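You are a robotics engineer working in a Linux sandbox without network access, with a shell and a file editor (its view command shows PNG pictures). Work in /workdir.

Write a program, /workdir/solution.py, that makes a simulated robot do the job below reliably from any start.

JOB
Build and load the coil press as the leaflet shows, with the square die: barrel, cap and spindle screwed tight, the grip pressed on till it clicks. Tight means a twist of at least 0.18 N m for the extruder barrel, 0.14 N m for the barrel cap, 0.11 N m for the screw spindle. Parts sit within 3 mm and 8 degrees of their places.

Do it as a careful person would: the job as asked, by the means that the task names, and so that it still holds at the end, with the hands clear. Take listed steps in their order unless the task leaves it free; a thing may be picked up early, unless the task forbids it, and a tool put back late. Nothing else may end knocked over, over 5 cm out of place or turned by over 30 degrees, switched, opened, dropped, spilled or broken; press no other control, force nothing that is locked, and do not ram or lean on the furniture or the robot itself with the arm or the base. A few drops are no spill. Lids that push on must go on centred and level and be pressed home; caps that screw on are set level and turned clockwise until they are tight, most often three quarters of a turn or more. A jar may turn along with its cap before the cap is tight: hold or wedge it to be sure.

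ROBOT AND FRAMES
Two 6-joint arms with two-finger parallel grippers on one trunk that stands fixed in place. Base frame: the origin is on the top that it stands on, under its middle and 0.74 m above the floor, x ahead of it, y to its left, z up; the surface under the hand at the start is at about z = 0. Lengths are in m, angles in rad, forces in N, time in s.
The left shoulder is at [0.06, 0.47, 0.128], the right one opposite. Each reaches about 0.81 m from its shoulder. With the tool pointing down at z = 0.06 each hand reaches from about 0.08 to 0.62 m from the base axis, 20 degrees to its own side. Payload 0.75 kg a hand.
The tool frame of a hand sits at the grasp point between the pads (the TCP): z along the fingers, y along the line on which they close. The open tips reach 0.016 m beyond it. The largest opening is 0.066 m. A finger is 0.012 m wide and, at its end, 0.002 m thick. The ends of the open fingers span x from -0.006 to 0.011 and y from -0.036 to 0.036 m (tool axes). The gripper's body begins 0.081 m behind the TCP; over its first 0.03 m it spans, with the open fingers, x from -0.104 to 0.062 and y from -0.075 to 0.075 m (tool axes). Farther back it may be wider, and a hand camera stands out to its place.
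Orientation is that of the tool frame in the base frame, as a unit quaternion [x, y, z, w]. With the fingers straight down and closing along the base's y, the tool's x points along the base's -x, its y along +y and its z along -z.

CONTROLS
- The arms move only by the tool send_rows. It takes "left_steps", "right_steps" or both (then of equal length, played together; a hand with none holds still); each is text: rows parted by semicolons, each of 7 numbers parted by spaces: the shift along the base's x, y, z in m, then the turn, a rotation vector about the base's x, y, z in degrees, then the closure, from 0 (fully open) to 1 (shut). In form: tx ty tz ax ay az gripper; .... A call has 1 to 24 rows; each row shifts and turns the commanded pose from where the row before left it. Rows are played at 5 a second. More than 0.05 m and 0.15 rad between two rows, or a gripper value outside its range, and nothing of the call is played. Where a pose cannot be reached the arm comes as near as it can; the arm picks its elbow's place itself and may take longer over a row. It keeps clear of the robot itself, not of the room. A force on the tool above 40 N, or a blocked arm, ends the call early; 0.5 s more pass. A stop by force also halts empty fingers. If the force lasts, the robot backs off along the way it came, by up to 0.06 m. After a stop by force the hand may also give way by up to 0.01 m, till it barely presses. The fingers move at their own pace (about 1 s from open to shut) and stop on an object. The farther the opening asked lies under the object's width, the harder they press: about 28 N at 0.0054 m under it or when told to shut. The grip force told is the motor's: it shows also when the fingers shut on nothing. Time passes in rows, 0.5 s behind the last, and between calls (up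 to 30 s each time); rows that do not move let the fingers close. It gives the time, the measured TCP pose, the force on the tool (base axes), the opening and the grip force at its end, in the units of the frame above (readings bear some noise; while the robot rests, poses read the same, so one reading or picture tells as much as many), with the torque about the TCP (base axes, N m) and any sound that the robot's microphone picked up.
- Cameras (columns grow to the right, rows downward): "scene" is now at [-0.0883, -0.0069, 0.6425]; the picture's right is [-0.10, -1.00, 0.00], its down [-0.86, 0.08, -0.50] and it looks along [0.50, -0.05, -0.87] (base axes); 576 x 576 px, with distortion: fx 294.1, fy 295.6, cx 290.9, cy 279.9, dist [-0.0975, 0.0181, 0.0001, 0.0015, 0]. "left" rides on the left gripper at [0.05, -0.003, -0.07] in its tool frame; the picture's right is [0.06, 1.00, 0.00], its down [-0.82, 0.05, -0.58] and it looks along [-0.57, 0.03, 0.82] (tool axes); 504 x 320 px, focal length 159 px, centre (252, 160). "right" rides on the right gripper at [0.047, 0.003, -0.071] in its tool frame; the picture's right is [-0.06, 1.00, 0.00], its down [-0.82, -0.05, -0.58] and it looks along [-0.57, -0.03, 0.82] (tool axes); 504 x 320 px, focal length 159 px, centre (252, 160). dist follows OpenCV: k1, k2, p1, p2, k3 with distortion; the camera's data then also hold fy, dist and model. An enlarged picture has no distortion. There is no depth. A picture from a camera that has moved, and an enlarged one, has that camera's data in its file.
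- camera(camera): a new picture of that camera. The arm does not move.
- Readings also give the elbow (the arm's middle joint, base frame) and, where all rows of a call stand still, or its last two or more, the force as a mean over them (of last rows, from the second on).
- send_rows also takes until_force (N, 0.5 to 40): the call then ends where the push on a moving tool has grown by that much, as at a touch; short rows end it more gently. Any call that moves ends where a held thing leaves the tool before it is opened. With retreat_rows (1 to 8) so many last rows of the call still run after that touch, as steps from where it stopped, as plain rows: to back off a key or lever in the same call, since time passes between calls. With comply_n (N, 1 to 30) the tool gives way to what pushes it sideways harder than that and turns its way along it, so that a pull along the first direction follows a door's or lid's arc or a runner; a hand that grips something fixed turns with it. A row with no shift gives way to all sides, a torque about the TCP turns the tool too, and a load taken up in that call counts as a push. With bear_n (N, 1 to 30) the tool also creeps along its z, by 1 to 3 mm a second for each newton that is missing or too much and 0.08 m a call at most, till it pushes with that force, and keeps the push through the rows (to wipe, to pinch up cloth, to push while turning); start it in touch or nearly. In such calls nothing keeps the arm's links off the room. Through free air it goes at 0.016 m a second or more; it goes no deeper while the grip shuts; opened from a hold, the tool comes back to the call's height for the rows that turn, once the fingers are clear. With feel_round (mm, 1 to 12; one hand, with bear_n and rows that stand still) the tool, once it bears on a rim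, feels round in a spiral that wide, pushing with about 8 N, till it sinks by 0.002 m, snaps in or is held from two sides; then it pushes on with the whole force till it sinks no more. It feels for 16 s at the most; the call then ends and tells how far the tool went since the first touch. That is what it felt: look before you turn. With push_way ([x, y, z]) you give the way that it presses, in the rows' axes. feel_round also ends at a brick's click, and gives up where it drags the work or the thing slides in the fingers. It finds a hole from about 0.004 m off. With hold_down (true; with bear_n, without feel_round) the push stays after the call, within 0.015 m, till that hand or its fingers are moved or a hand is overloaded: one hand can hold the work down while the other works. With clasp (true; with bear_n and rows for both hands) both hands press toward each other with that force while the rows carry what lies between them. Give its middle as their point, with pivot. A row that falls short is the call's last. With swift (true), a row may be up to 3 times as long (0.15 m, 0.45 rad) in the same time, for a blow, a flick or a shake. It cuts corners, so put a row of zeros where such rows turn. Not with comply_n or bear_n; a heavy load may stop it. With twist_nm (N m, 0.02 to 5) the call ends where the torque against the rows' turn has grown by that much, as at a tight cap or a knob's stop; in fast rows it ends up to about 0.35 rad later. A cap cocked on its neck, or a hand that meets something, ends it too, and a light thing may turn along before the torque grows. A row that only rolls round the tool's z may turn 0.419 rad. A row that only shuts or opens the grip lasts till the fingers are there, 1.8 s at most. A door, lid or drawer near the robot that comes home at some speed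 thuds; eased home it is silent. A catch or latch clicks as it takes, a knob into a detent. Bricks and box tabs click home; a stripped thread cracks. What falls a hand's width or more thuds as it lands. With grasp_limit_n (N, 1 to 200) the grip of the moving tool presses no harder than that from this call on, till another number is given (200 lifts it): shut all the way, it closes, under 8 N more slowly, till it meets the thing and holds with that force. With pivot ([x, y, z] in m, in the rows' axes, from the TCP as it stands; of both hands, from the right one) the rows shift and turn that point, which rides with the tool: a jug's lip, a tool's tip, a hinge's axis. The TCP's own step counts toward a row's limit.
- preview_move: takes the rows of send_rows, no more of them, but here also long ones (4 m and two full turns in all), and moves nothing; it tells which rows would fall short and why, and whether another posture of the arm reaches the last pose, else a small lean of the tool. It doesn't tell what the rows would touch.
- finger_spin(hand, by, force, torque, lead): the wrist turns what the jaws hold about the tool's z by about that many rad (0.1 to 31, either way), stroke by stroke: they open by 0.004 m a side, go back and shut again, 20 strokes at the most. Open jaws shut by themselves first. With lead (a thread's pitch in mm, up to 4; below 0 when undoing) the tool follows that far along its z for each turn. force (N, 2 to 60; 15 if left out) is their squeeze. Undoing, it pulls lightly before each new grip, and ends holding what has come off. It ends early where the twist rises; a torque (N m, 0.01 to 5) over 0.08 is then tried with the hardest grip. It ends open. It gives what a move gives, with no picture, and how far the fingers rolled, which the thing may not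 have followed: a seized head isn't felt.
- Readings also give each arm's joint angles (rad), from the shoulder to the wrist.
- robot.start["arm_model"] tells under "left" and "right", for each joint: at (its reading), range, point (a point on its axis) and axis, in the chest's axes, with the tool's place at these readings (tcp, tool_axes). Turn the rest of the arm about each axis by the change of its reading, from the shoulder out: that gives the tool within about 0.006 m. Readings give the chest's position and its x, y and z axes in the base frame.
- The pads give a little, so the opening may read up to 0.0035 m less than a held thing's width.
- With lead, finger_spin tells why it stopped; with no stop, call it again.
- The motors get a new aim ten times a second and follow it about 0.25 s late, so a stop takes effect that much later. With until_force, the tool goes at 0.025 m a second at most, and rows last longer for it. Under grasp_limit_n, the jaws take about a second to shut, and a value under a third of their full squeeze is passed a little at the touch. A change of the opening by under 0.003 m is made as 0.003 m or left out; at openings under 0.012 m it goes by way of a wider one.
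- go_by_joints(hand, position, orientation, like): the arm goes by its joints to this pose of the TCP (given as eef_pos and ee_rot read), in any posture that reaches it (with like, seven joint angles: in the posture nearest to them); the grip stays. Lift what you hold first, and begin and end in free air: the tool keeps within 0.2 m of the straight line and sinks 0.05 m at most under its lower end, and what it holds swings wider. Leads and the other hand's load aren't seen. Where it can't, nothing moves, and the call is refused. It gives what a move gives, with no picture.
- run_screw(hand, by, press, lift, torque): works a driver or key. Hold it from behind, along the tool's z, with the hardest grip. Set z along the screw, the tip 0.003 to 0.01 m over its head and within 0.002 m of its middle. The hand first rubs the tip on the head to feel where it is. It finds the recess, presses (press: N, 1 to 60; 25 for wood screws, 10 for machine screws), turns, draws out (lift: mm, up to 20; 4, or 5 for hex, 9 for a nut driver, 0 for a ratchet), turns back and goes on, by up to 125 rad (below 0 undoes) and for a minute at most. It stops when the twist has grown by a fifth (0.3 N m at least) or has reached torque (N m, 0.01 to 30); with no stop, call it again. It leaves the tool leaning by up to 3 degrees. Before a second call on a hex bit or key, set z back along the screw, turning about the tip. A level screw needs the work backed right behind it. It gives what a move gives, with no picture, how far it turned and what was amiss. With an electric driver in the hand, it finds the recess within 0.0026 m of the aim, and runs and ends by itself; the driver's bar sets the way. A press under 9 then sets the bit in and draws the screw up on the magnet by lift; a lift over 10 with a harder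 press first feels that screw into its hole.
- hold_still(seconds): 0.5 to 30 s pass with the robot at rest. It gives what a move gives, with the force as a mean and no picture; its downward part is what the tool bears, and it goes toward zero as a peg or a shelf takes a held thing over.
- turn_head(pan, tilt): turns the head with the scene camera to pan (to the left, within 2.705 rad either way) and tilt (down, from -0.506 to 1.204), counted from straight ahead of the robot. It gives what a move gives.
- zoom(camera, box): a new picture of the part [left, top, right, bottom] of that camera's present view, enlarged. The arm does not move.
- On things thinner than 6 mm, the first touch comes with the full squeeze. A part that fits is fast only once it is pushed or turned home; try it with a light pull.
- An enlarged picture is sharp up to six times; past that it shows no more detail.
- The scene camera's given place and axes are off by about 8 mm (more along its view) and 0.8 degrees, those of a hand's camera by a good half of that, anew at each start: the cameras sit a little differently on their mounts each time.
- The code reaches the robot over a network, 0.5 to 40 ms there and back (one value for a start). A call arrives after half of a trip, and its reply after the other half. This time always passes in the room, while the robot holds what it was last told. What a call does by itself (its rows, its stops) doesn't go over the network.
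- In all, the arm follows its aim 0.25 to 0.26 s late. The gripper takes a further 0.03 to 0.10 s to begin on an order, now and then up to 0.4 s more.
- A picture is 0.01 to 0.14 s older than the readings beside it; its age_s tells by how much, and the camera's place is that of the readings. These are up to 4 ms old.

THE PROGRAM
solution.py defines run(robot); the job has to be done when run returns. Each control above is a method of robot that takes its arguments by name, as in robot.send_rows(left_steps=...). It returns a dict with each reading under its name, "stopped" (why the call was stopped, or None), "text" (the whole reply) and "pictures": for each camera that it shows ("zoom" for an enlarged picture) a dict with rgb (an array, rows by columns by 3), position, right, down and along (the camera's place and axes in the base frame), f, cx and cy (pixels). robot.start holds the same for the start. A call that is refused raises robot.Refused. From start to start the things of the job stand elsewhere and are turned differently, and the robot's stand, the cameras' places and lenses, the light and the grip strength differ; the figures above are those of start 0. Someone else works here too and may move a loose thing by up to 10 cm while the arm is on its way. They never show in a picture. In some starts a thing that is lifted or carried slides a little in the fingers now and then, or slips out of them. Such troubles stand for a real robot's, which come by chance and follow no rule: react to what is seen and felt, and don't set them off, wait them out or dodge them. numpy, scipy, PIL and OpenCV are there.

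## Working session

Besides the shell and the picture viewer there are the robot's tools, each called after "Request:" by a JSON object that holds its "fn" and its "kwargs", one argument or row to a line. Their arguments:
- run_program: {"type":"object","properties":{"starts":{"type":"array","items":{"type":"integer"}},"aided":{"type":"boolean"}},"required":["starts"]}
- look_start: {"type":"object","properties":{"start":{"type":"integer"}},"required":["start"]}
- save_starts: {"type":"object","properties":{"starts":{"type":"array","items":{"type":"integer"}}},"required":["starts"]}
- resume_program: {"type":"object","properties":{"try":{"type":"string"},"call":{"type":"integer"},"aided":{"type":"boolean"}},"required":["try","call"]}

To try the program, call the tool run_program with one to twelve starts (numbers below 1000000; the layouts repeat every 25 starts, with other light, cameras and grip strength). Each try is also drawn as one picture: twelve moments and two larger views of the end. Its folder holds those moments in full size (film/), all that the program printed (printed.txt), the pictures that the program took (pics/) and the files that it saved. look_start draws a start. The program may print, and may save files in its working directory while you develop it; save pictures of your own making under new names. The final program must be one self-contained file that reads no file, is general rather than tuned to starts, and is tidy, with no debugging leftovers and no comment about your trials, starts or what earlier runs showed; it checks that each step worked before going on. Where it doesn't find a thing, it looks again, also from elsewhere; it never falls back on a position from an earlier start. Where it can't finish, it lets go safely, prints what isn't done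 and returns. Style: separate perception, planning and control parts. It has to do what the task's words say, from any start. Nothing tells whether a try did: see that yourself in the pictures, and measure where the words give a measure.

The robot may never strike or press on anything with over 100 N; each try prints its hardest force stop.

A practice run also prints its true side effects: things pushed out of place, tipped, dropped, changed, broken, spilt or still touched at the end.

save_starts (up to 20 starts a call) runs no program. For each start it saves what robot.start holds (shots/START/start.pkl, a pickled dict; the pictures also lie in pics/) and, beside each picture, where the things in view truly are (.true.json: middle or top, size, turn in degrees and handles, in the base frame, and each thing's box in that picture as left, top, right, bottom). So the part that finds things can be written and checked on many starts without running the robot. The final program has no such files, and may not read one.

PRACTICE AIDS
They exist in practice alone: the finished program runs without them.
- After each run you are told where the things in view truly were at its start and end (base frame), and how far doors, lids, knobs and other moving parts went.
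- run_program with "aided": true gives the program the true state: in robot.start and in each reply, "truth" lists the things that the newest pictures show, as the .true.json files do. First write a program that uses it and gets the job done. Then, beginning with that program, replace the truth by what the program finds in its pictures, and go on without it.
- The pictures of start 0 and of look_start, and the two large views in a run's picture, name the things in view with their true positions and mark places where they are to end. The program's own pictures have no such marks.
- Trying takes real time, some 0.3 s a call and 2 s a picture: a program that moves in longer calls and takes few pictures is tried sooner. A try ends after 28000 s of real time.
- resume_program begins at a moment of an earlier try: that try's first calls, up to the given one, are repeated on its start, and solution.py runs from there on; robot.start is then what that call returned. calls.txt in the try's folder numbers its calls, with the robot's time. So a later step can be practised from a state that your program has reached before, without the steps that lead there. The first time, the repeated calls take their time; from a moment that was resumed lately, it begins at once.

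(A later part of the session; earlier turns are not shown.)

View /workdir/view/c.png

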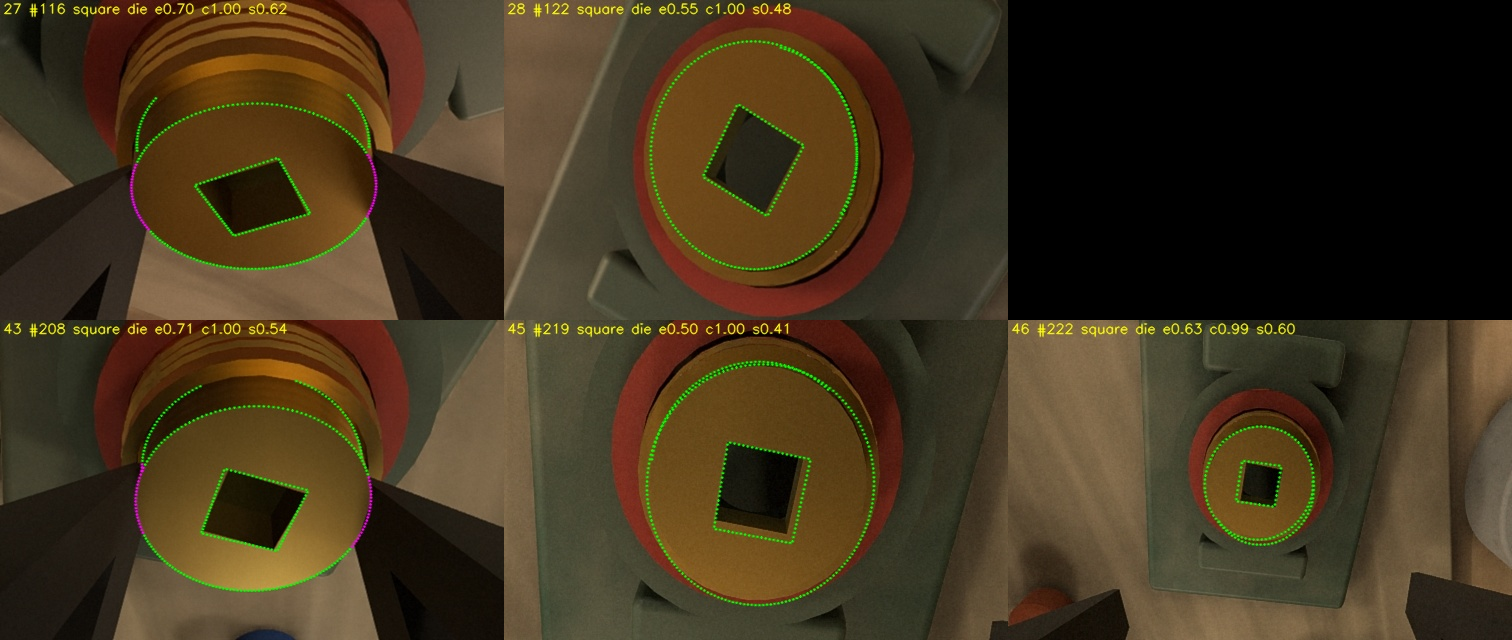

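```bash
cd /workdir && wc -l src/p*.py && cat src/p6_build.py
```

```text
   115 src/p0_head.py
   274 src/p1_models.py
   483 src/p2_vision.py
   452 src/p3_planning.py
   232 src/p4_control.py
   360 src/p5_job.py
   329 src/p6_build.py
  2245 src/prog.py
  4490 total


# ======================================================================================
# The job
# ======================================================================================

TRIMS = np.array([(0, 0), (2, 0), (-2, 0), (0, 1.3), (0, -1.3)]) / 1000    # ahead and aside


class Job:
    """Builds the press on its stand, one part after the other."""

    def __init__(self, shop):
        self.shop, self.world = shop, shop.world
        self.surveyor = None    # the arm that measured the press last

    @property
    def stand(self):
        return self.world.places[STAND]

    def build(self):
        for part in ORDER:
            self.install(part)
            self.world.built.append(part)
            self.world.move_press(self.stand)
            print(f"The {part.name} is in place.")

    def install(self, part):
        """Bring a part to its seat, taking up the work again wherever a trouble has left it."""
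        on_press = False
        for _ in range(10):
            try:
                pose = None
                if not on_press:
                    pose = self.deliver(self.shop.fetch(part), part)
                    on_press = True
                if self.complete(part, pose):
                    return
                on_press = False
            except Trouble as trouble:
                print(f"Trouble: {trouble}.")
                on_press = on_press or self.recover(part)
        raise Trouble(f"the {part.name} could not be built in")

    def recover(self, part):
        """After a trouble on the way; returns whether the part may have come down on the press."""
        for arm in self.shop.arms:
            try:
                if arm.part:
                    self.shop.check_load(arm)
            except Trouble as trouble:
                print(f"Trouble: {trouble}.")
        lost = part not in self.world.places and not any(arm.part for arm in self.shop.arms)
        return lost and norm((self.shop.last_seen.get(part, Z) - self.stand.p)[:2]) < 0.04

    def measure_press(self, arm, level, radius):
        """Correct the press's place at a level over its foot; returns whether it was seen."""
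        seen = self.shop.sight(arm, STAND, [self.stand], radius, self.world.press(), STANDING)
        if seen.edges > 0.45:
            self.world.move_press(Pose(self.stand.R, seen.pose.at(level) - level * Z))
            self.surveyor = arm
        return seen.edges > 0.45

    def find_press(self, arm, tool, level):
        """Measure the press afresh from near a tool pose, past what the hand holds."""
        vantages = self.shop.planner(arm).vantages(tool, self.world.press(), self.stand,
                                                   self.stand.at(level - 0.012)[2])
        for radius, vantage in zip((0.012, 0.03), vantages[::3]):
            self.shop.go(arm, vantage)
            if self.measure_press(arm, level, radius):
                return
        self.shop.put_aside(arm)
        self.shop.survey()
        raise Trouble("the press was not where it had stood")

    def inspect(self, arm, part, guesses, radius, doubt=CLOSE):
        """A sighting of a part on the press, its pose given in the stand's frame."""
        height = self.stand.inv(guesses[0].p)[2]
        below = [(other.shape, other.seat - height) for other in [STAND, *self.world.built]]
        seen = self.shop.sight(arm, part, guesses, radius, stacked([(part.shape, 0)], below), doubt)
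        pose = max(ends(part, seen.pose), key=lambda end: end.axis[2])
        return replace(seen, pose=self.stand.inv @ pose)

    def line_up(self, arm, part):
        """Hold the part just over the press; returns the tool pose at which it enters."""
        planner = self.shop.planner(arm)
        way = arm.held.inv
        cost, target = planner.setting(part, way, planner.entries(part, way))
        if cost == np.inf:
            self.shop.put_aside(arm)
            raise Trouble(f"the {part.name} sat awry in the fingers")
        self.find_press(arm, target @ way, part.entry)
        target = Pose(target.R, self.stand.at(part.entry))
        self.shop.go(arm, (target @ way).shifted(0.02 * Z))
        self.shop.check_load(arm)
        return arm.carrying(target, target @ way)

    def hook_on(self, arm, level, trim):
        """Hang the ring's far side over the boss, draw it taut, then lower the held side."""
        foot = level(arm.held.p)
        ahead = unit((level(PINCH) - foot) * [1, 1, 0])
        aside = np.cross(Z, ahead)

        def ring(tip, pull, rise):
            return level.turned(rot(tip * aside), foot).shifted(
                (pull + trim[1]) * ahead + 0.6 * trim[0] * aside + rise * Z)

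        arm.line(ring(RING.tip, -0.0045, 0.012), 0.006)
        arm.settle(ring(RING.tip, -0.0045, 0.005), arm.held.p, 0.0008, 0.002, 0.03, tries=6)
        arm.line(ring(RING.tip, -0.0045, 0), 0.002, force=0 * Z)
        arm.line(ring(RING.tip, 0.005, 0), 0.002, force=0 * Z)
        arm.line(ring(RING.tip / 2, 0.004, -0.001), 0.003, force=0 * Z)
        last = ring(RING.tip / 4, 0.003, 0)     # the inner finger has to stay above the rim
        arm.line(last.shifted((foot[2] + 0.0005 - last(TIPS)[:, 2].min()) * Z), 0.002, force=0 * Z)

    def lead_in(self, arm, part, level, trim):
        """Dip the part's low edge in, slide it on until that touches, then set it level.

        Returns the angle by which it was then turned into its thread.
        """
        turn = self.shop.planner(arm).first_turn(part, level)[1] if part.thread else 0
        foot, ahead = level(arm.held.p), heading(bearing(level))
        if arm.chain.strain(level.turned(rot(part.tip * np.cross(Z, ahead)), foot)) == np.inf:
            ahead = -ahead
        aside = np.cross(Z, ahead)
        shift, slide = trim[0] * ahead + trim[1] * aside, 0.0025 * abs(np.sign(part.tip)) * ahead
        tilted = level.turned(rot(part.tip * aside), foot).shifted(shift)
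        over, push = tilted.shifted(0.01 * Z - slide), -2.5 * Z
        arm.line(over, 0.006)
        arm.settle(over, arm.held.p, 0.0008, 0.003, 0.03, tries=6)
        arm.line(tilted.shifted(-slide), 0.002, force=push)
        arm.line(tilted.shifted(-0.001 * Z + slide), 0.001, force=push)
        down = level.shifted(shift + 0.4 * slide - part.sink * Z)
        arm.line(down, 0.003, force=push / 2)
        if part.thread:
            arm.swing(down.shifted(-0.4 * slide), self.stand.p, -turn, force=push / 2)
        return turn

    def deliver(self, arm, part):
        """Bring the held part into the press and let go; returns its pose in the stand's frame."""
        for trim in TRIMS:
            level, turn = self.line_up(arm, part), 0
            if part is RING:
                self.hook_on(arm, level, trim)
            else:
                turn = self.lead_in(arm, part, level, trim)
            seen = self.inspect(arm, part, [arm.load], 0.004)
            pose = seen.pose if seen.edges > 0.5 else self.stand.inv @ arm.load
            if is_hooked(pose) if part is RING else has_entered(part, pose):
                if part is GRIP and not arm.bear_down():
                    break
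                self.world.places[part] = self.stand @ pose
                self.shop.let_go(arm, part)
                return pose
            print(f"The {part.name} stayed on the rim.")
            if turn:
                arm.swing(arm.pose, self.stand.p, turn, force=Z)
            arm.line(arm.pose.shifted(0.025 * Z), 0.005)
            self.shop.check_load(arm)
        arm.line(arm.pose.shifted(0.03 * Z), 0.005)
        self.shop.put_aside(arm)
        raise Trouble(f"the {part.name} would not go in")

    def complete(self, part, delivered):
        """Tighten and check a part that was left on the press; false if it has to be taken anew.

        delivered is its pose when it was let go, if it was let go on purpose.
        """
        arm, pose = self.shop.builder, delivered
        arm.open()
        if not (delivered and part.thread and arm is self.surveyor):
            pose = self.examine(arm, part, 0.4 if delivered and part is not RING else 0.55)
        if pose and part.thread and has_entered(part, pose):
            pose = self.screw(arm, part, pose.p[2])
        if pose and is_seated(part, pose) and (delivered or part is not GRIP):
            return True
        print(f"The {part.name} is not in its seat.")
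        self.world.places.pop(part, None)
        if pose:
            self.world.places[part] = self.stand @ pose
        return False

    def examine(self, arm, part, enough):
        """The pose of a part in or on the press in the stand's frame, or None if it is not there.

        A sighting at its seat that scores enough ends the search.
        """
        planner, top = self.shop.planner(arm), self.stand.at(part.entry)
        if part in CHARGE:
            tools = planner.overviews(top)
        else:
            tools = planner.viewpoints(self.stand.at(part.seat + part.height / 2), (0.06, 0.1))
        heights = np.arange(part.seat, part.entry, 0.004) if part.thread or part is RING else [part.seat]
        for tool in distinct(arm.chain, tools, 2):
            self.shop.go(arm, tool)
            if arm is not self.surveyor:
                self.measure_press(arm, part.entry, 0.012)
            within = self.inspect(arm, part, [Pose(self.stand.R, self.stand.at(height))
                                              for height in heights], 0.003)
            if within.score > enough:
                return within.pose
            above = self.stand.at(part.entry + part.height / 3)
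            upon = self.inspect(arm, part, attitudes(part, above), 0.03, FREE)
            if upon.score > within.score and upon.sure and not is_seated(part, upon.pose):
                return upon.pose
            seen = max(within, upon, key=lambda seen: seen.score)
            if seen.score > (0.45 if seen is within and part is not RING else 0.55):
                return seen.pose
        return None

    def screw(self, arm, part, height):
        """Screw a part tight, or else out again if it sticks; returns its pose on the stand."""
        self.world.places[part] = Pose(p=self.stand.at(height))
        lean, first, angle = self.shop.planner(arm).stroke(part, self.world.places[part])
        way = grasp(part, first, lean)
        self.shop.go(arm, way.shifted(self.stand.at(height + part.height - part.hold + 0.02)))
        arm.line(way.shifted(self.stand.at(height)))
        pose, tight = self.tighten(arm, part, way, angle, self.gauge(arm, part, height))
        if not tight:
            print(f"The {part.name} sticks in its thread and is turned out again.")
            top, lead = part.entry - 0.005, part.thread.rise * angle
            for height in np.arange(pose.p[2], top + part.thread.pitch, lead):
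                start = grasp(part, first - angle, lean).shifted(self.stand.at(min(height, top)))
                self.stroke(arm, part, start, -angle, 3)
            pose = self.gauge(arm, part, top)
        self.shop.let_go(arm, part)
        return pose

    def tighten(self, arm, part, way, angle, pose):
        """Turn a part down stroke by stroke; returns its pose on the stand and whether it is tight."""
        lead, stalls = part.thread.rise * angle, 0
        for _ in range(20):
            height, stops = pose.p[2], []
            count = max(1 + int(0.001 / lead), min(int((height - part.seat) / lead), 4))
            while len(stops) < count and sum(stops[-2:]) < 2:
                start = way.shifted(self.stand.at(max(height - len(stops) * lead, part.seat)))
                stops.append(self.stroke(arm, part, start, angle, stalls))
            pose = self.gauge(arm, part, max(height - count * lead, part.seat))
            stalls = stalls + 1 if height - pose.p[2] < 0.4 * len(stops) * lead else 0
            if is_seated(part, pose) and (sum(stops[-2:]) == 2 or stalls + any(stops) > 1):
                print(f"The {part.name} is down and turns no more",
                      f"under a twist of {part.thread.sought:.2f} N m." if any(stops) else
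                      "before the fingers slip.")
                return pose, True
            if stalls == 3:
                break
        return pose, False

    def stroke(self, arm, part, start, angle, vigour):
        """Grip, turn clockwise, open and swing back; returns whether a rising twist ended the turn."""
        axis, thread = self.stand.p, part.thread
        arm.settle(start, aside=0.002, height=0.0025, tilt=0.05, tries=3)
        arm.shut(thread.squeeze * 1.15 ** vigour)
        options = {"force": -(3 + vigour) * Z, "twist_nm": thread.sought} if angle > 0 else {"force": Z}
        stopped = arm.swing(start, axis, -angle, thread.rise * angle, **options)
        done = wrap(bearing(start) - bearing(arm.pose))
        arm.open(approach_width(part, 0.014))
        arm.swing(start.turned(rot_z(-done), axis).shifted(-thread.rise * done * Z), axis, done)
        return "torque grew" in (stopped or "")

    def gauge(self, arm, part, height):
        """Measure a screwed part between the open fingers, and keep the press's place up to date."""
        seen = self.inspect(arm, part, [Pose(p=self.stand.at(height + more))
                                        for more in (0, 0.002, -0.002)], 0.004)
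        if seen.edges < 0.4:
            self.shop.let_go(arm, part)
            raise Trouble(f"the {part.name} is out of sight")
        drift = 0.6 * seen.pose.at(part.hold) * [1, 1, 0]
        self.world.move_press(self.stand @ Pose(p=drift))
        self.world.places[part] = Pose(p=self.stand.at(seen.pose.p[2]))
        return seen.pose.shifted(-drift)


def has_entered(part, pose):
    """Whether a part's whole foot, posed in the stand's frame, is past the rim that takes it."""
    radius = 0.005 if part in (SPINDLE, GRIP) else part.shape.bounds[1][0]
    highest = pose.p[2] + 0.5 * radius * np.sin(angle_between(pose.axis, Z))
    if part is DIE and abs(wrap(pose.yaw, np.pi / 2)) > np.radians(5):
        return False
    if part is DIE and norm(pose.p[:2]) < 0.001:    # centred, it drops in once it is let go
        highest -= 0.0015
    depth = 0.006 if part in CHARGE else 0.0005 if part is DIE else 0.0015
    return highest < part.entry - depth and norm(pose.p[:2]) < 0.008


def is_hooked(pose):
    """Whether the held ring, posed in the stand's frame, hangs round the boss with its far side."""
    lowest = pose.p[2] - 0.023 * np.sin(angle_between(pose.axis, Z))
    return lowest < RING.entry - 0.001 and norm(pose.p[:2]) < 0.003


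def is_seated(part, pose):
    """Whether a pose in the stand's frame is the part's place; the barrel pushes the ring home."""
    if part is RING:
        return pose.p[2] + 0.022 * np.sin(angle_between(pose.axis, Z)) < part.entry - 0.0015
    if part in (RED_PLUG, WHITE_PLUG):
        return pose.p[2] < part.entry - part.height
    square = part is not DIE or abs(wrap(pose.yaw, np.pi / 2)) < np.radians(8)
    return (square and abs(pose.p[2] - part.seat) < {DIE: 0.0017, GRIP: 0.01}.get(part, 0.0035)
            and norm(pose.p[:2]) < 0.005 and angle_between(pose.axis, Z) < np.radians(6))


def retreat(shop):
    """Put down whatever is still held and take both hands out of the way."""
    for step, arm in product((shop.put_aside, shop.park), shop.arms):
        try:
            if arm.part or step == shop.park:
                step(arm)
        except Trouble as trouble:
            print(f"Trouble: {trouble}.")


def run(robot):
    shop = Workshop(robot)
    try:
        for pan in (0, 0.15, -0.15):
            try:
                shop.set_up(pan)
                break
            except Trouble as trouble:
                print(f"Trouble: {trouble}.")
        else:
            raise Trouble("the work place could not be made out")
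        Job(shop).build()
        print("The coil press is built and loaded.")
    except Trouble as trouble:
        missing = ", ".join(part.name for part in ORDER if part not in shop.world.built)
        print(f"Stopped: {trouble}. Not built in: {missing}.")
    retreat(shop)
```

```bash
cd /workdir && cat src/p5_job.py
```

```text
# ======================================================================================
# Handling
# ======================================================================================

AREA = (-0.045, -0.6), (0.78, 0.6)   # the part of the table that the arms work on


def in_area(point):
    return bool((point[:2] > AREA[0]).all() and (point[:2] < AREA[1]).all())


def leaning(pose, by, about, count=4):
    """The pose, and the pose tipped to several sides about a point."""
    return [pose] + [pose.turned(rot(by * heading(a)), about) for a in around(count)]


def matched(part, pose, seen):
    """A pose of a round part, moved onto a sighting of it without turning it about its axis."""
    seen = max(ends(part, seen), key=lambda end: end.axis @ pose.axis)
    axis = Z if seen.axis[2] > 0.994 else seen.axis
    middle = part.middle(pose)
    pose = pose.turned(turn_onto(pose.axis, axis), middle).shifted(part.middle(seen) - middle)
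    if part is DIE:
        pose = pose @ Pose(rot_z(wrap((pose.inv @ seen).yaw, np.pi / 2)))
    return pose


def distinct(chain, tools, count):
    """The first few of some tool poses that differ clearly from each other."""
    chosen = []
    for tool in tools:
        if len(chosen) < count and all(
                joint_span(chain.inverse(tool), chain.inverse(other)) > 0.5 for other in chosen):
            chosen.append(tool)
    return chosen


class Workshop:
    """Finds, takes and lays down things with either arm, and keeps track of them."""

    def __init__(self, robot):
        self.link = Link(robot)
        self.world = World()
        self.world.places[MAST] = Pose()
        self.arms = [Arm(self.link, "left"), Arm(self.link, "right")]
        self.scene = None
        self.cloths = None
        self.refuted = []       # parts, each with a point where a hand looked for it in vain
        self.last_seen = {}
        self.misses = 0         # how often in a row the fingers have shut beside a part

    def planner(self, arm):
        return Planner(self.world, arm)

    def by_nearness(self, point):
        return sorted(self.arms, key=lambda arm: norm(arm.chain.shoulder - point))

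    @property
    def builder(self):
        """The arm that reaches the press best."""
        return self.by_nearness(self.world.places[STAND].p)[0]

    def travel(self, arm, tool):
        for _ in range(3):
            if postures := self.planner(arm).route(arm.chain.inverse(tool)):
                if stopped := arm.travel(postures):
                    raise Trouble(stopped)
                return
            arm.line(self.planner(arm).escape())
        raise Trouble(f"the {arm.hand} arm has no free way")

    def park(self, arm):
        if not arm.parked:
            side = np.sign(arm.chain.shoulder[1])
            self.travel(arm, arm.chain.facing(arm.chain.shoulder + [0.24, 0.12 * side, 0.15]))
            arm.parked = True

    def go(self, arm, tool):
        """Bring the tool to a pose through free air, with the other arm out of the way."""
        self.park(self.arms[arm is self.arms[0]])
        arm.parked = False
        self.travel(arm, tool)

    def set_up(self, pan):
        """Find everything with the head turned so, and tie both arms to what it sees."""
        self.link("turn_head", pan=pan, tilt=1.05)
        self.scene = View(self.link("camera", camera="scene")["pictures"]["scene"])
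        self.find_furniture()
        self.survey()
        for arm in self.by_nearness(self.world.places[STAND].p)[::-1]:
            self.calibrate(arm)

    def photograph(self):
        """Enlarged views of the whole table from the head, with the arms aside."""
        for arm in self.arms:
            self.park(arm)
        xs, ys = (np.linspace(a, b, 2 + int((b - a) / 0.44)) for a, b in zip(*AREA))
        tiles = [np.array([(x, y, 0) for x in xs[i:i + 2] for y in ys[j:j + 2]])
                 for i in range(len(xs) - 1) for j in range(len(ys) - 1)]
        return [take_view(self.link, "scene", self.scene, tile, 0.012) for tile in tiles]

    def find_furniture(self):
        """Find the leaflet and the board, and correct the scene camera's pose by the board."""
        views = self.photograph()
        coarse, fine = overhead(views, *AREA, 0.003), overhead(views, *AREA)
        leaflet = find_leaflet(coarse)
        for table, face in product((coarse, fine), leaflet_faces(leaflet) if leaflet else ()):
            table.hide(face, 3)
        board = find_board(coarse, fine, [*np.mean(AREA, axis=0), 0])
        if board.score < 0.25:
            raise Trouble("the board is not in sight")
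        level = Pose().turned(turn_onto(board.pose.axis, Z), self.scene.pose.p)
        level = level.shifted(-level(board.pose.p)[2] * Z)
        for view in [self.scene, *views]:
            view.pose = level @ view.pose
        self.world.places[BOARD] = level @ board.pose
        if leaflet:
            self.world.places[LEAFLET] = find_leaflet(overhead(views, *AREA, 0.003))

    def survey(self):
        """Find the press, the cloths and all loose parts from the head."""
        world, table = self.world, overhead(self.photograph(), *AREA)
        self.hide_furniture(table)
        stand = find_stand(table, world.press(), world.floor)
        if stand.edges > 0.35 and norm(stand.pose.p - world.places.get(STAND, Pose()).p) > 0.015:
            world.move_press(Pose(rot_z(stand.pose.yaw), [*stand.pose.p[:2], BOARD.height]))
        if STAND not in world.places:
            raise Trouble("the stand is not in sight")
        for part in [STAND, *world.built]:
            table.hide_body(part.shape, world.places[part])
        cloths, corner = find_cloths(table), table.on_level((0, 0), 0)
        world.places.pop(self.cloths, None)
        self.cloths = Part("cloths", None, Heap(cloths[::4, ::4], 4 * table.pixel_size(corner)))
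        world.places[self.cloths] = Pose(rot_z(np.pi), corner)
        table.hide_mask(cloths | find_floor(table))
        loose = [part for part in ORDER + BYSTANDERS if part not in world.built]
        for part, pose in find_parts(table, loose, world.floor, self.refuted).items():
            known = world.places.get(part)
            if not known or norm(part.middle(pose) - part.middle(known)) > 0.015:
                world.places[part] = pose

    def hide_leaflet(self, view):
        if LEAFLET in self.world.places:
            for face in leaflet_faces(self.world.places[LEAFLET]):
                view.hide(face, 6)

    def hide_furniture(self, view):
        self.hide_leaflet(view)
        view.hide([0.056 * heading(a) + back * X for a in around(12) for back in (0, -0.15)])
        for arm in self.arms:
            view.hide([arm.chain.shoulder * [1, 1, 0] + radius * heading(a) + z * Z
                       for a in around(12) for z, radius in ((0, 0.12), (0.2, 0.07))])

    def search(self, part):
        """Look for a lost part: from the head, and then from the hands near where it last was."""
        world = self.world
        self.survey()
        if part in world.places and sum(other is part for other, _ in self.refuted) < 2:
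            return
        last = self.last_seen.get(part, world.places[STAND].p)
        points = [np.array([x, y, 0]) for x in np.arange(0.03, 0.75, 0.17)
                  for y in np.arange(-0.425, 0.43, 0.17)]
        for point in sorted(points, key=lambda point: norm(point - last))[:12]:
            arm = self.by_nearness(point)[0]
            for tool in self.planner(arm).viewpoints(point, (0.2, 0.26))[:1]:
                self.go(arm, tool)
                view = arm.look(point + 0.11 * np.array([X, -X, Y, -Y]))
                self.hide_leaflet(view)
                for other, pose in world.places.items():
                    if other is not part and other in [STAND, *ORDER, *BYSTANDERS]:
                        view.hide_body(other.shape, pose, 1)
                for seen in sorted(scan(view, part, world.floor), key=lambda seen: -seen.score):
                    if seen.sure and in_area(part.middle(seen.pose)):
                        world.places[part] = seen.pose
                        return
        if part not in world.places:
            raise Trouble(f"the {part.name} is nowhere to be seen")

    def sight(self, arm, part, guesses, radius, shape=None, doubt=FREE):
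        """Look for a part, or another shape in its frame, near some guessed poses."""
        colour = None if shape else part.colour
        shape = shape or part.shape
        outline = shape.hull[:32 * len(shape.tubes)]
        view = arm.look(np.vstack([guess(outline) for guess in guesses]), radius + 0.005,
                        arm.part is not part)
        return locate(view, shape, colour, guesses, radius, doubt)

    def calibrate(self, arm):
        """Find the arm's joint zero errors by the stand, or else by another upright part."""
        for part in (STAND, CAP, RING, DIE, PISTON):
            pose = self.world.places.get(part)
            if pose and pose.axis[2] > 0.99:
                choices = self.planner(arm).viewpoints(pose.at(part.height), (0.08, 0.13, 0.2))
                if len(choices) >= 20 and self.calibrate_by(arm, part, choices):
                    return
        raise Trouble(f"the {arm.hand} hand's views do not agree with each other")

    def calibrate_by(self, arm, part, choices):
        """Look at a landmark from very different postures; returns whether the views agree."""
        pose, top = self.world.places[part], Pose(p=0.9 * part.height * Z)
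        height = self.world.floor(pose.p) + (RAILS[part].height if part in RAILS else 0) + top.p[2]
        place = surveyed = self.scene.on_level(self.scene.project(pose(top.p)), height)
        taken, sightings, misfit = [], [], np.inf
        while len(taken) < 12 and len(sightings) < 7:
            tool = choices[0] if not taken else max(choices, key=lambda tool: min(
                joint_span(arm.chain.inverse(tool), q) for q in taken) - arm.chain.strain(tool)
                - 5 * norm(tool.p - place))
            choices.remove(tool)
            taken.append(arm.chain.inverse(tool))
            self.go(arm, tool)
            doubt = (0.07, 0.035, 0.02)[min(len(sightings), 2)]
            guess = Pose(rot_z(pose.yaw), place - top.p)
            seen = self.sight(arm, part, leaning(guess, 1.5 * doubt, place), doubt)
            if seen.edges > 0.55 and seen.colour > 0.3:
                sightings.append((arm.q - arm.offsets, arm.pose.inv @ seen.pose @ top))
                arm.offsets, place, misfit = fit_offsets(arm.chain, sightings, surveyed)
        agree = len(sightings) >= 4 and misfit < 2 and norm(surveyed - place) < 0.04
        if agree:
            arm.rebase(surveyed - place)
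        else:
            arm.offsets = np.zeros(6)
        return agree

    def find(self, arm, part):
        """Look at a loose part and its neighbours from close by, from elsewhere if need be."""
        places = self.world.places
        middle = part.middle(places[part])
        self.last_seen.setdefault(part, middle)
        arm.open()
        for tool in distinct(arm.chain, self.planner(arm).viewpoints(middle), 2):
            self.go(arm, tool)
            seen = self.sight(arm, part, attitudes(part, middle), 0.03)
            if seen.sure and in_area(part.middle(seen.pose)):
                pose = max(ends(part, seen.pose), key=lambda end: end.axis[2])
                if part.stands and 0.8 < pose.axis[2] < 0.994:      # a tilt shows poorly from above
                    guess = pose.turned(turn_onto(pose.axis, Z), part.middle(pose))
                    upright = self.sight(arm, part, [guess], 0.005, doubt=UPRIGHT)
                    pose = upright.pose if upright.score > seen.score - 0.1 else pose
                places[part] = self.world.rested(part, matched(part, pose, pose), arm.eye, 0.002)
                self.last_seen[part] = part.middle(places[part])
                for other in self.world.neighbours(part):
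                    seen = self.sight(arm, other, [places[other]], 0.012)
                    if seen.sure:
                        places[other] = self.world.rested(other, seen.pose, arm.eye, 0.002)
                return
        del places[part]
        self.refuted.append((part, middle))
        raise Trouble(f"the {part.name} is not where it was seen")

    def pick(self, arm, part, carry):
        """Take a part up; returns false if from right above it turns out to lie differently."""
        arm.open(carry.opening)
        self.go(arm, (carry.source @ carry.grasp).shifted(HOVER * Z))
        seen = self.sight(arm, part, [carry.source], 0.01, part.shape)
        if not seen.sure:
            del self.world.places[part]
            raise Trouble(f"the {part.name} does not lie as it was seen")
        source = self.world.rested(part, matched(part, carry.source, seen.pose), arm.eye, 0.006)
        self.world.places[part] = source
        if angle_between(source.axis, carry.source.axis) > 0.25:
            return False
        tool = (source @ carry.grasp).shifted(-0.0015 * (self.misses % 3) * Z)
        arm.line(tool.shifted(0.003 * Z))
        arm.settle(tool, aside=0.0015, height=0.001 if part is RING else 0.0015, tilt=0.03)
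        arm.shut(part.squeeze)
        if not -0.004 < arm.opening - part.width < max(0.1 * part.width, 0.002):
            self.misses += 1
            self.let_go(arm, part)
            raise Trouble(f"the fingers missed the {part.name}")
        self.misses = 0
        arm.part, arm.held = part, arm.pose.inv @ source
        del self.world.places[part]
        self.refuted = [pair for pair in self.refuted if pair[0] is not part]
        if part in RAILS:
            self.world.places.setdefault(RAILS[part], Pose(self.world.places[BOARD].R, source.at(-0.008)))
        arm.line(tool.shifted(HOVER * Z))
        self.check_load(arm)
        return True

    def check_load(self, arm):
        """Measure how the part sits in the fingers now: it may have slid or slipped out."""
        part, pose = arm.part, arm.load
        self.last_seen[part] = pose.p
        if arm.opening < part.width - 0.0045 and part is not SPINDLE or arm.opening < 0.002:
            arm.open()
            raise Trouble(f"the {part.name} slipped out of the fingers")
        seen = self.sight(arm, part, [pose], 0.004, part.shape)
        if seen.edges < (0.5 if part is SPINDLE else 0.6):
            pivoted = [pose.turned(rot(angle * arm.pose.R[:, 1]), arm.pose(PINCH))
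                       for angle in np.arange(-0.75, 0.76, 0.15)]
            other = self.sight(arm, part, pivoted, 0.015, part.shape)
            seen = other if other.score > seen.score + 0.06 else seen
        if seen.edges > 0.45:
            arm.held = arm.pose.inv @ seen.pose @ Pose(rot_z(
                0 if part is DIE else (seen.pose.inv @ pose).yaw))

    def let_go(self, arm, part):
        """Open the fingers and draw the hand up, clear of the part."""
        arm.open(approach_width(part, 0.014))
        arm.line(arm.pose.shifted(0.035 * Z - 0.01 * arm.pose.axis))

    def lay_down(self, arm, carry):
        part, tool = arm.part, carry.target @ carry.grasp
        self.go(arm, tool.shifted(HOVER * Z))
        self.check_load(arm)
        if self.planner(arm).has_room(part, (level := arm.carrying(carry.target, tool)).shifted(0.004 * Z)):
            tool = level
        above = (tool @ arm.held)(part.shape.hull)[:, 2].min() - self.world.floor(carry.target.p)
        arm.line(tool.shifted((0.006 - above) * Z))
        arm.line(tool.shifted((-0.002 - above) * Z), 0.002)
        self.world.places[part] = arm.load
        self.let_go(arm, part)

    def put_aside(self, arm):
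        """Lay what an arm holds on the board: ready for a new grasp, or else just as it is held."""
        carry = ferrying(self.world, arm.part, arm, self.builder)
        if carry.cost == np.inf:
            carry = self.planner(arm).unloading()
        self.lay_down(arm, carry)

    def choose(self, arm, part):
        """The best way for an arm to carry a loose part, and whether that leads to the press."""
        direct = self.planner(arm).delivery(part, self.world.places[part])
        if direct.cost > 2.1:
            staged = ferrying(self.world, part, arm, self.builder, direct.cost + 0.5)
            if staged.cost < np.inf:
                return staged, False
        return direct, True

    def take(self, part):
        """Take a loose part in a grasp that brings it to the press, or lay it where that can be done."""
        source = self.world.places[part]
        costs = {arm: self.planner(arm).delivery(part, source).cost for arm in self.arms}
        arms = [arm for arm in self.by_nearness(source.p)
                if self.planner(arm).viewpoints(part.middle(source))]
        for arm in sorted(arms, key=lambda arm: min(costs[arm], 2.1)):
            self.find(arm, part)
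            for _ in range(2):
                carry, direct = self.choose(arm, part)
                if carry.cost == np.inf:
                    break
                if self.pick(arm, part, carry):
                    return None if direct else self.lay_down(arm, carry)
        self.cloths.shape.give += 0.008
        if not arms:
            self.refuted.append((part, part.middle(self.world.places.pop(part))))
        raise Trouble(f"no hand can take the {part.name} as it lies")

    def fetch(self, part):
        """Returns the arm that then holds the part, ready for the press."""
        for _ in range(4):
            for arm in self.arms:
                if arm.part is part:
                    return arm
            if part not in self.world.places:
                self.search(part)
            self.take(part)
        raise Trouble(f"no grasp of the {part.name} reaches the press")
```

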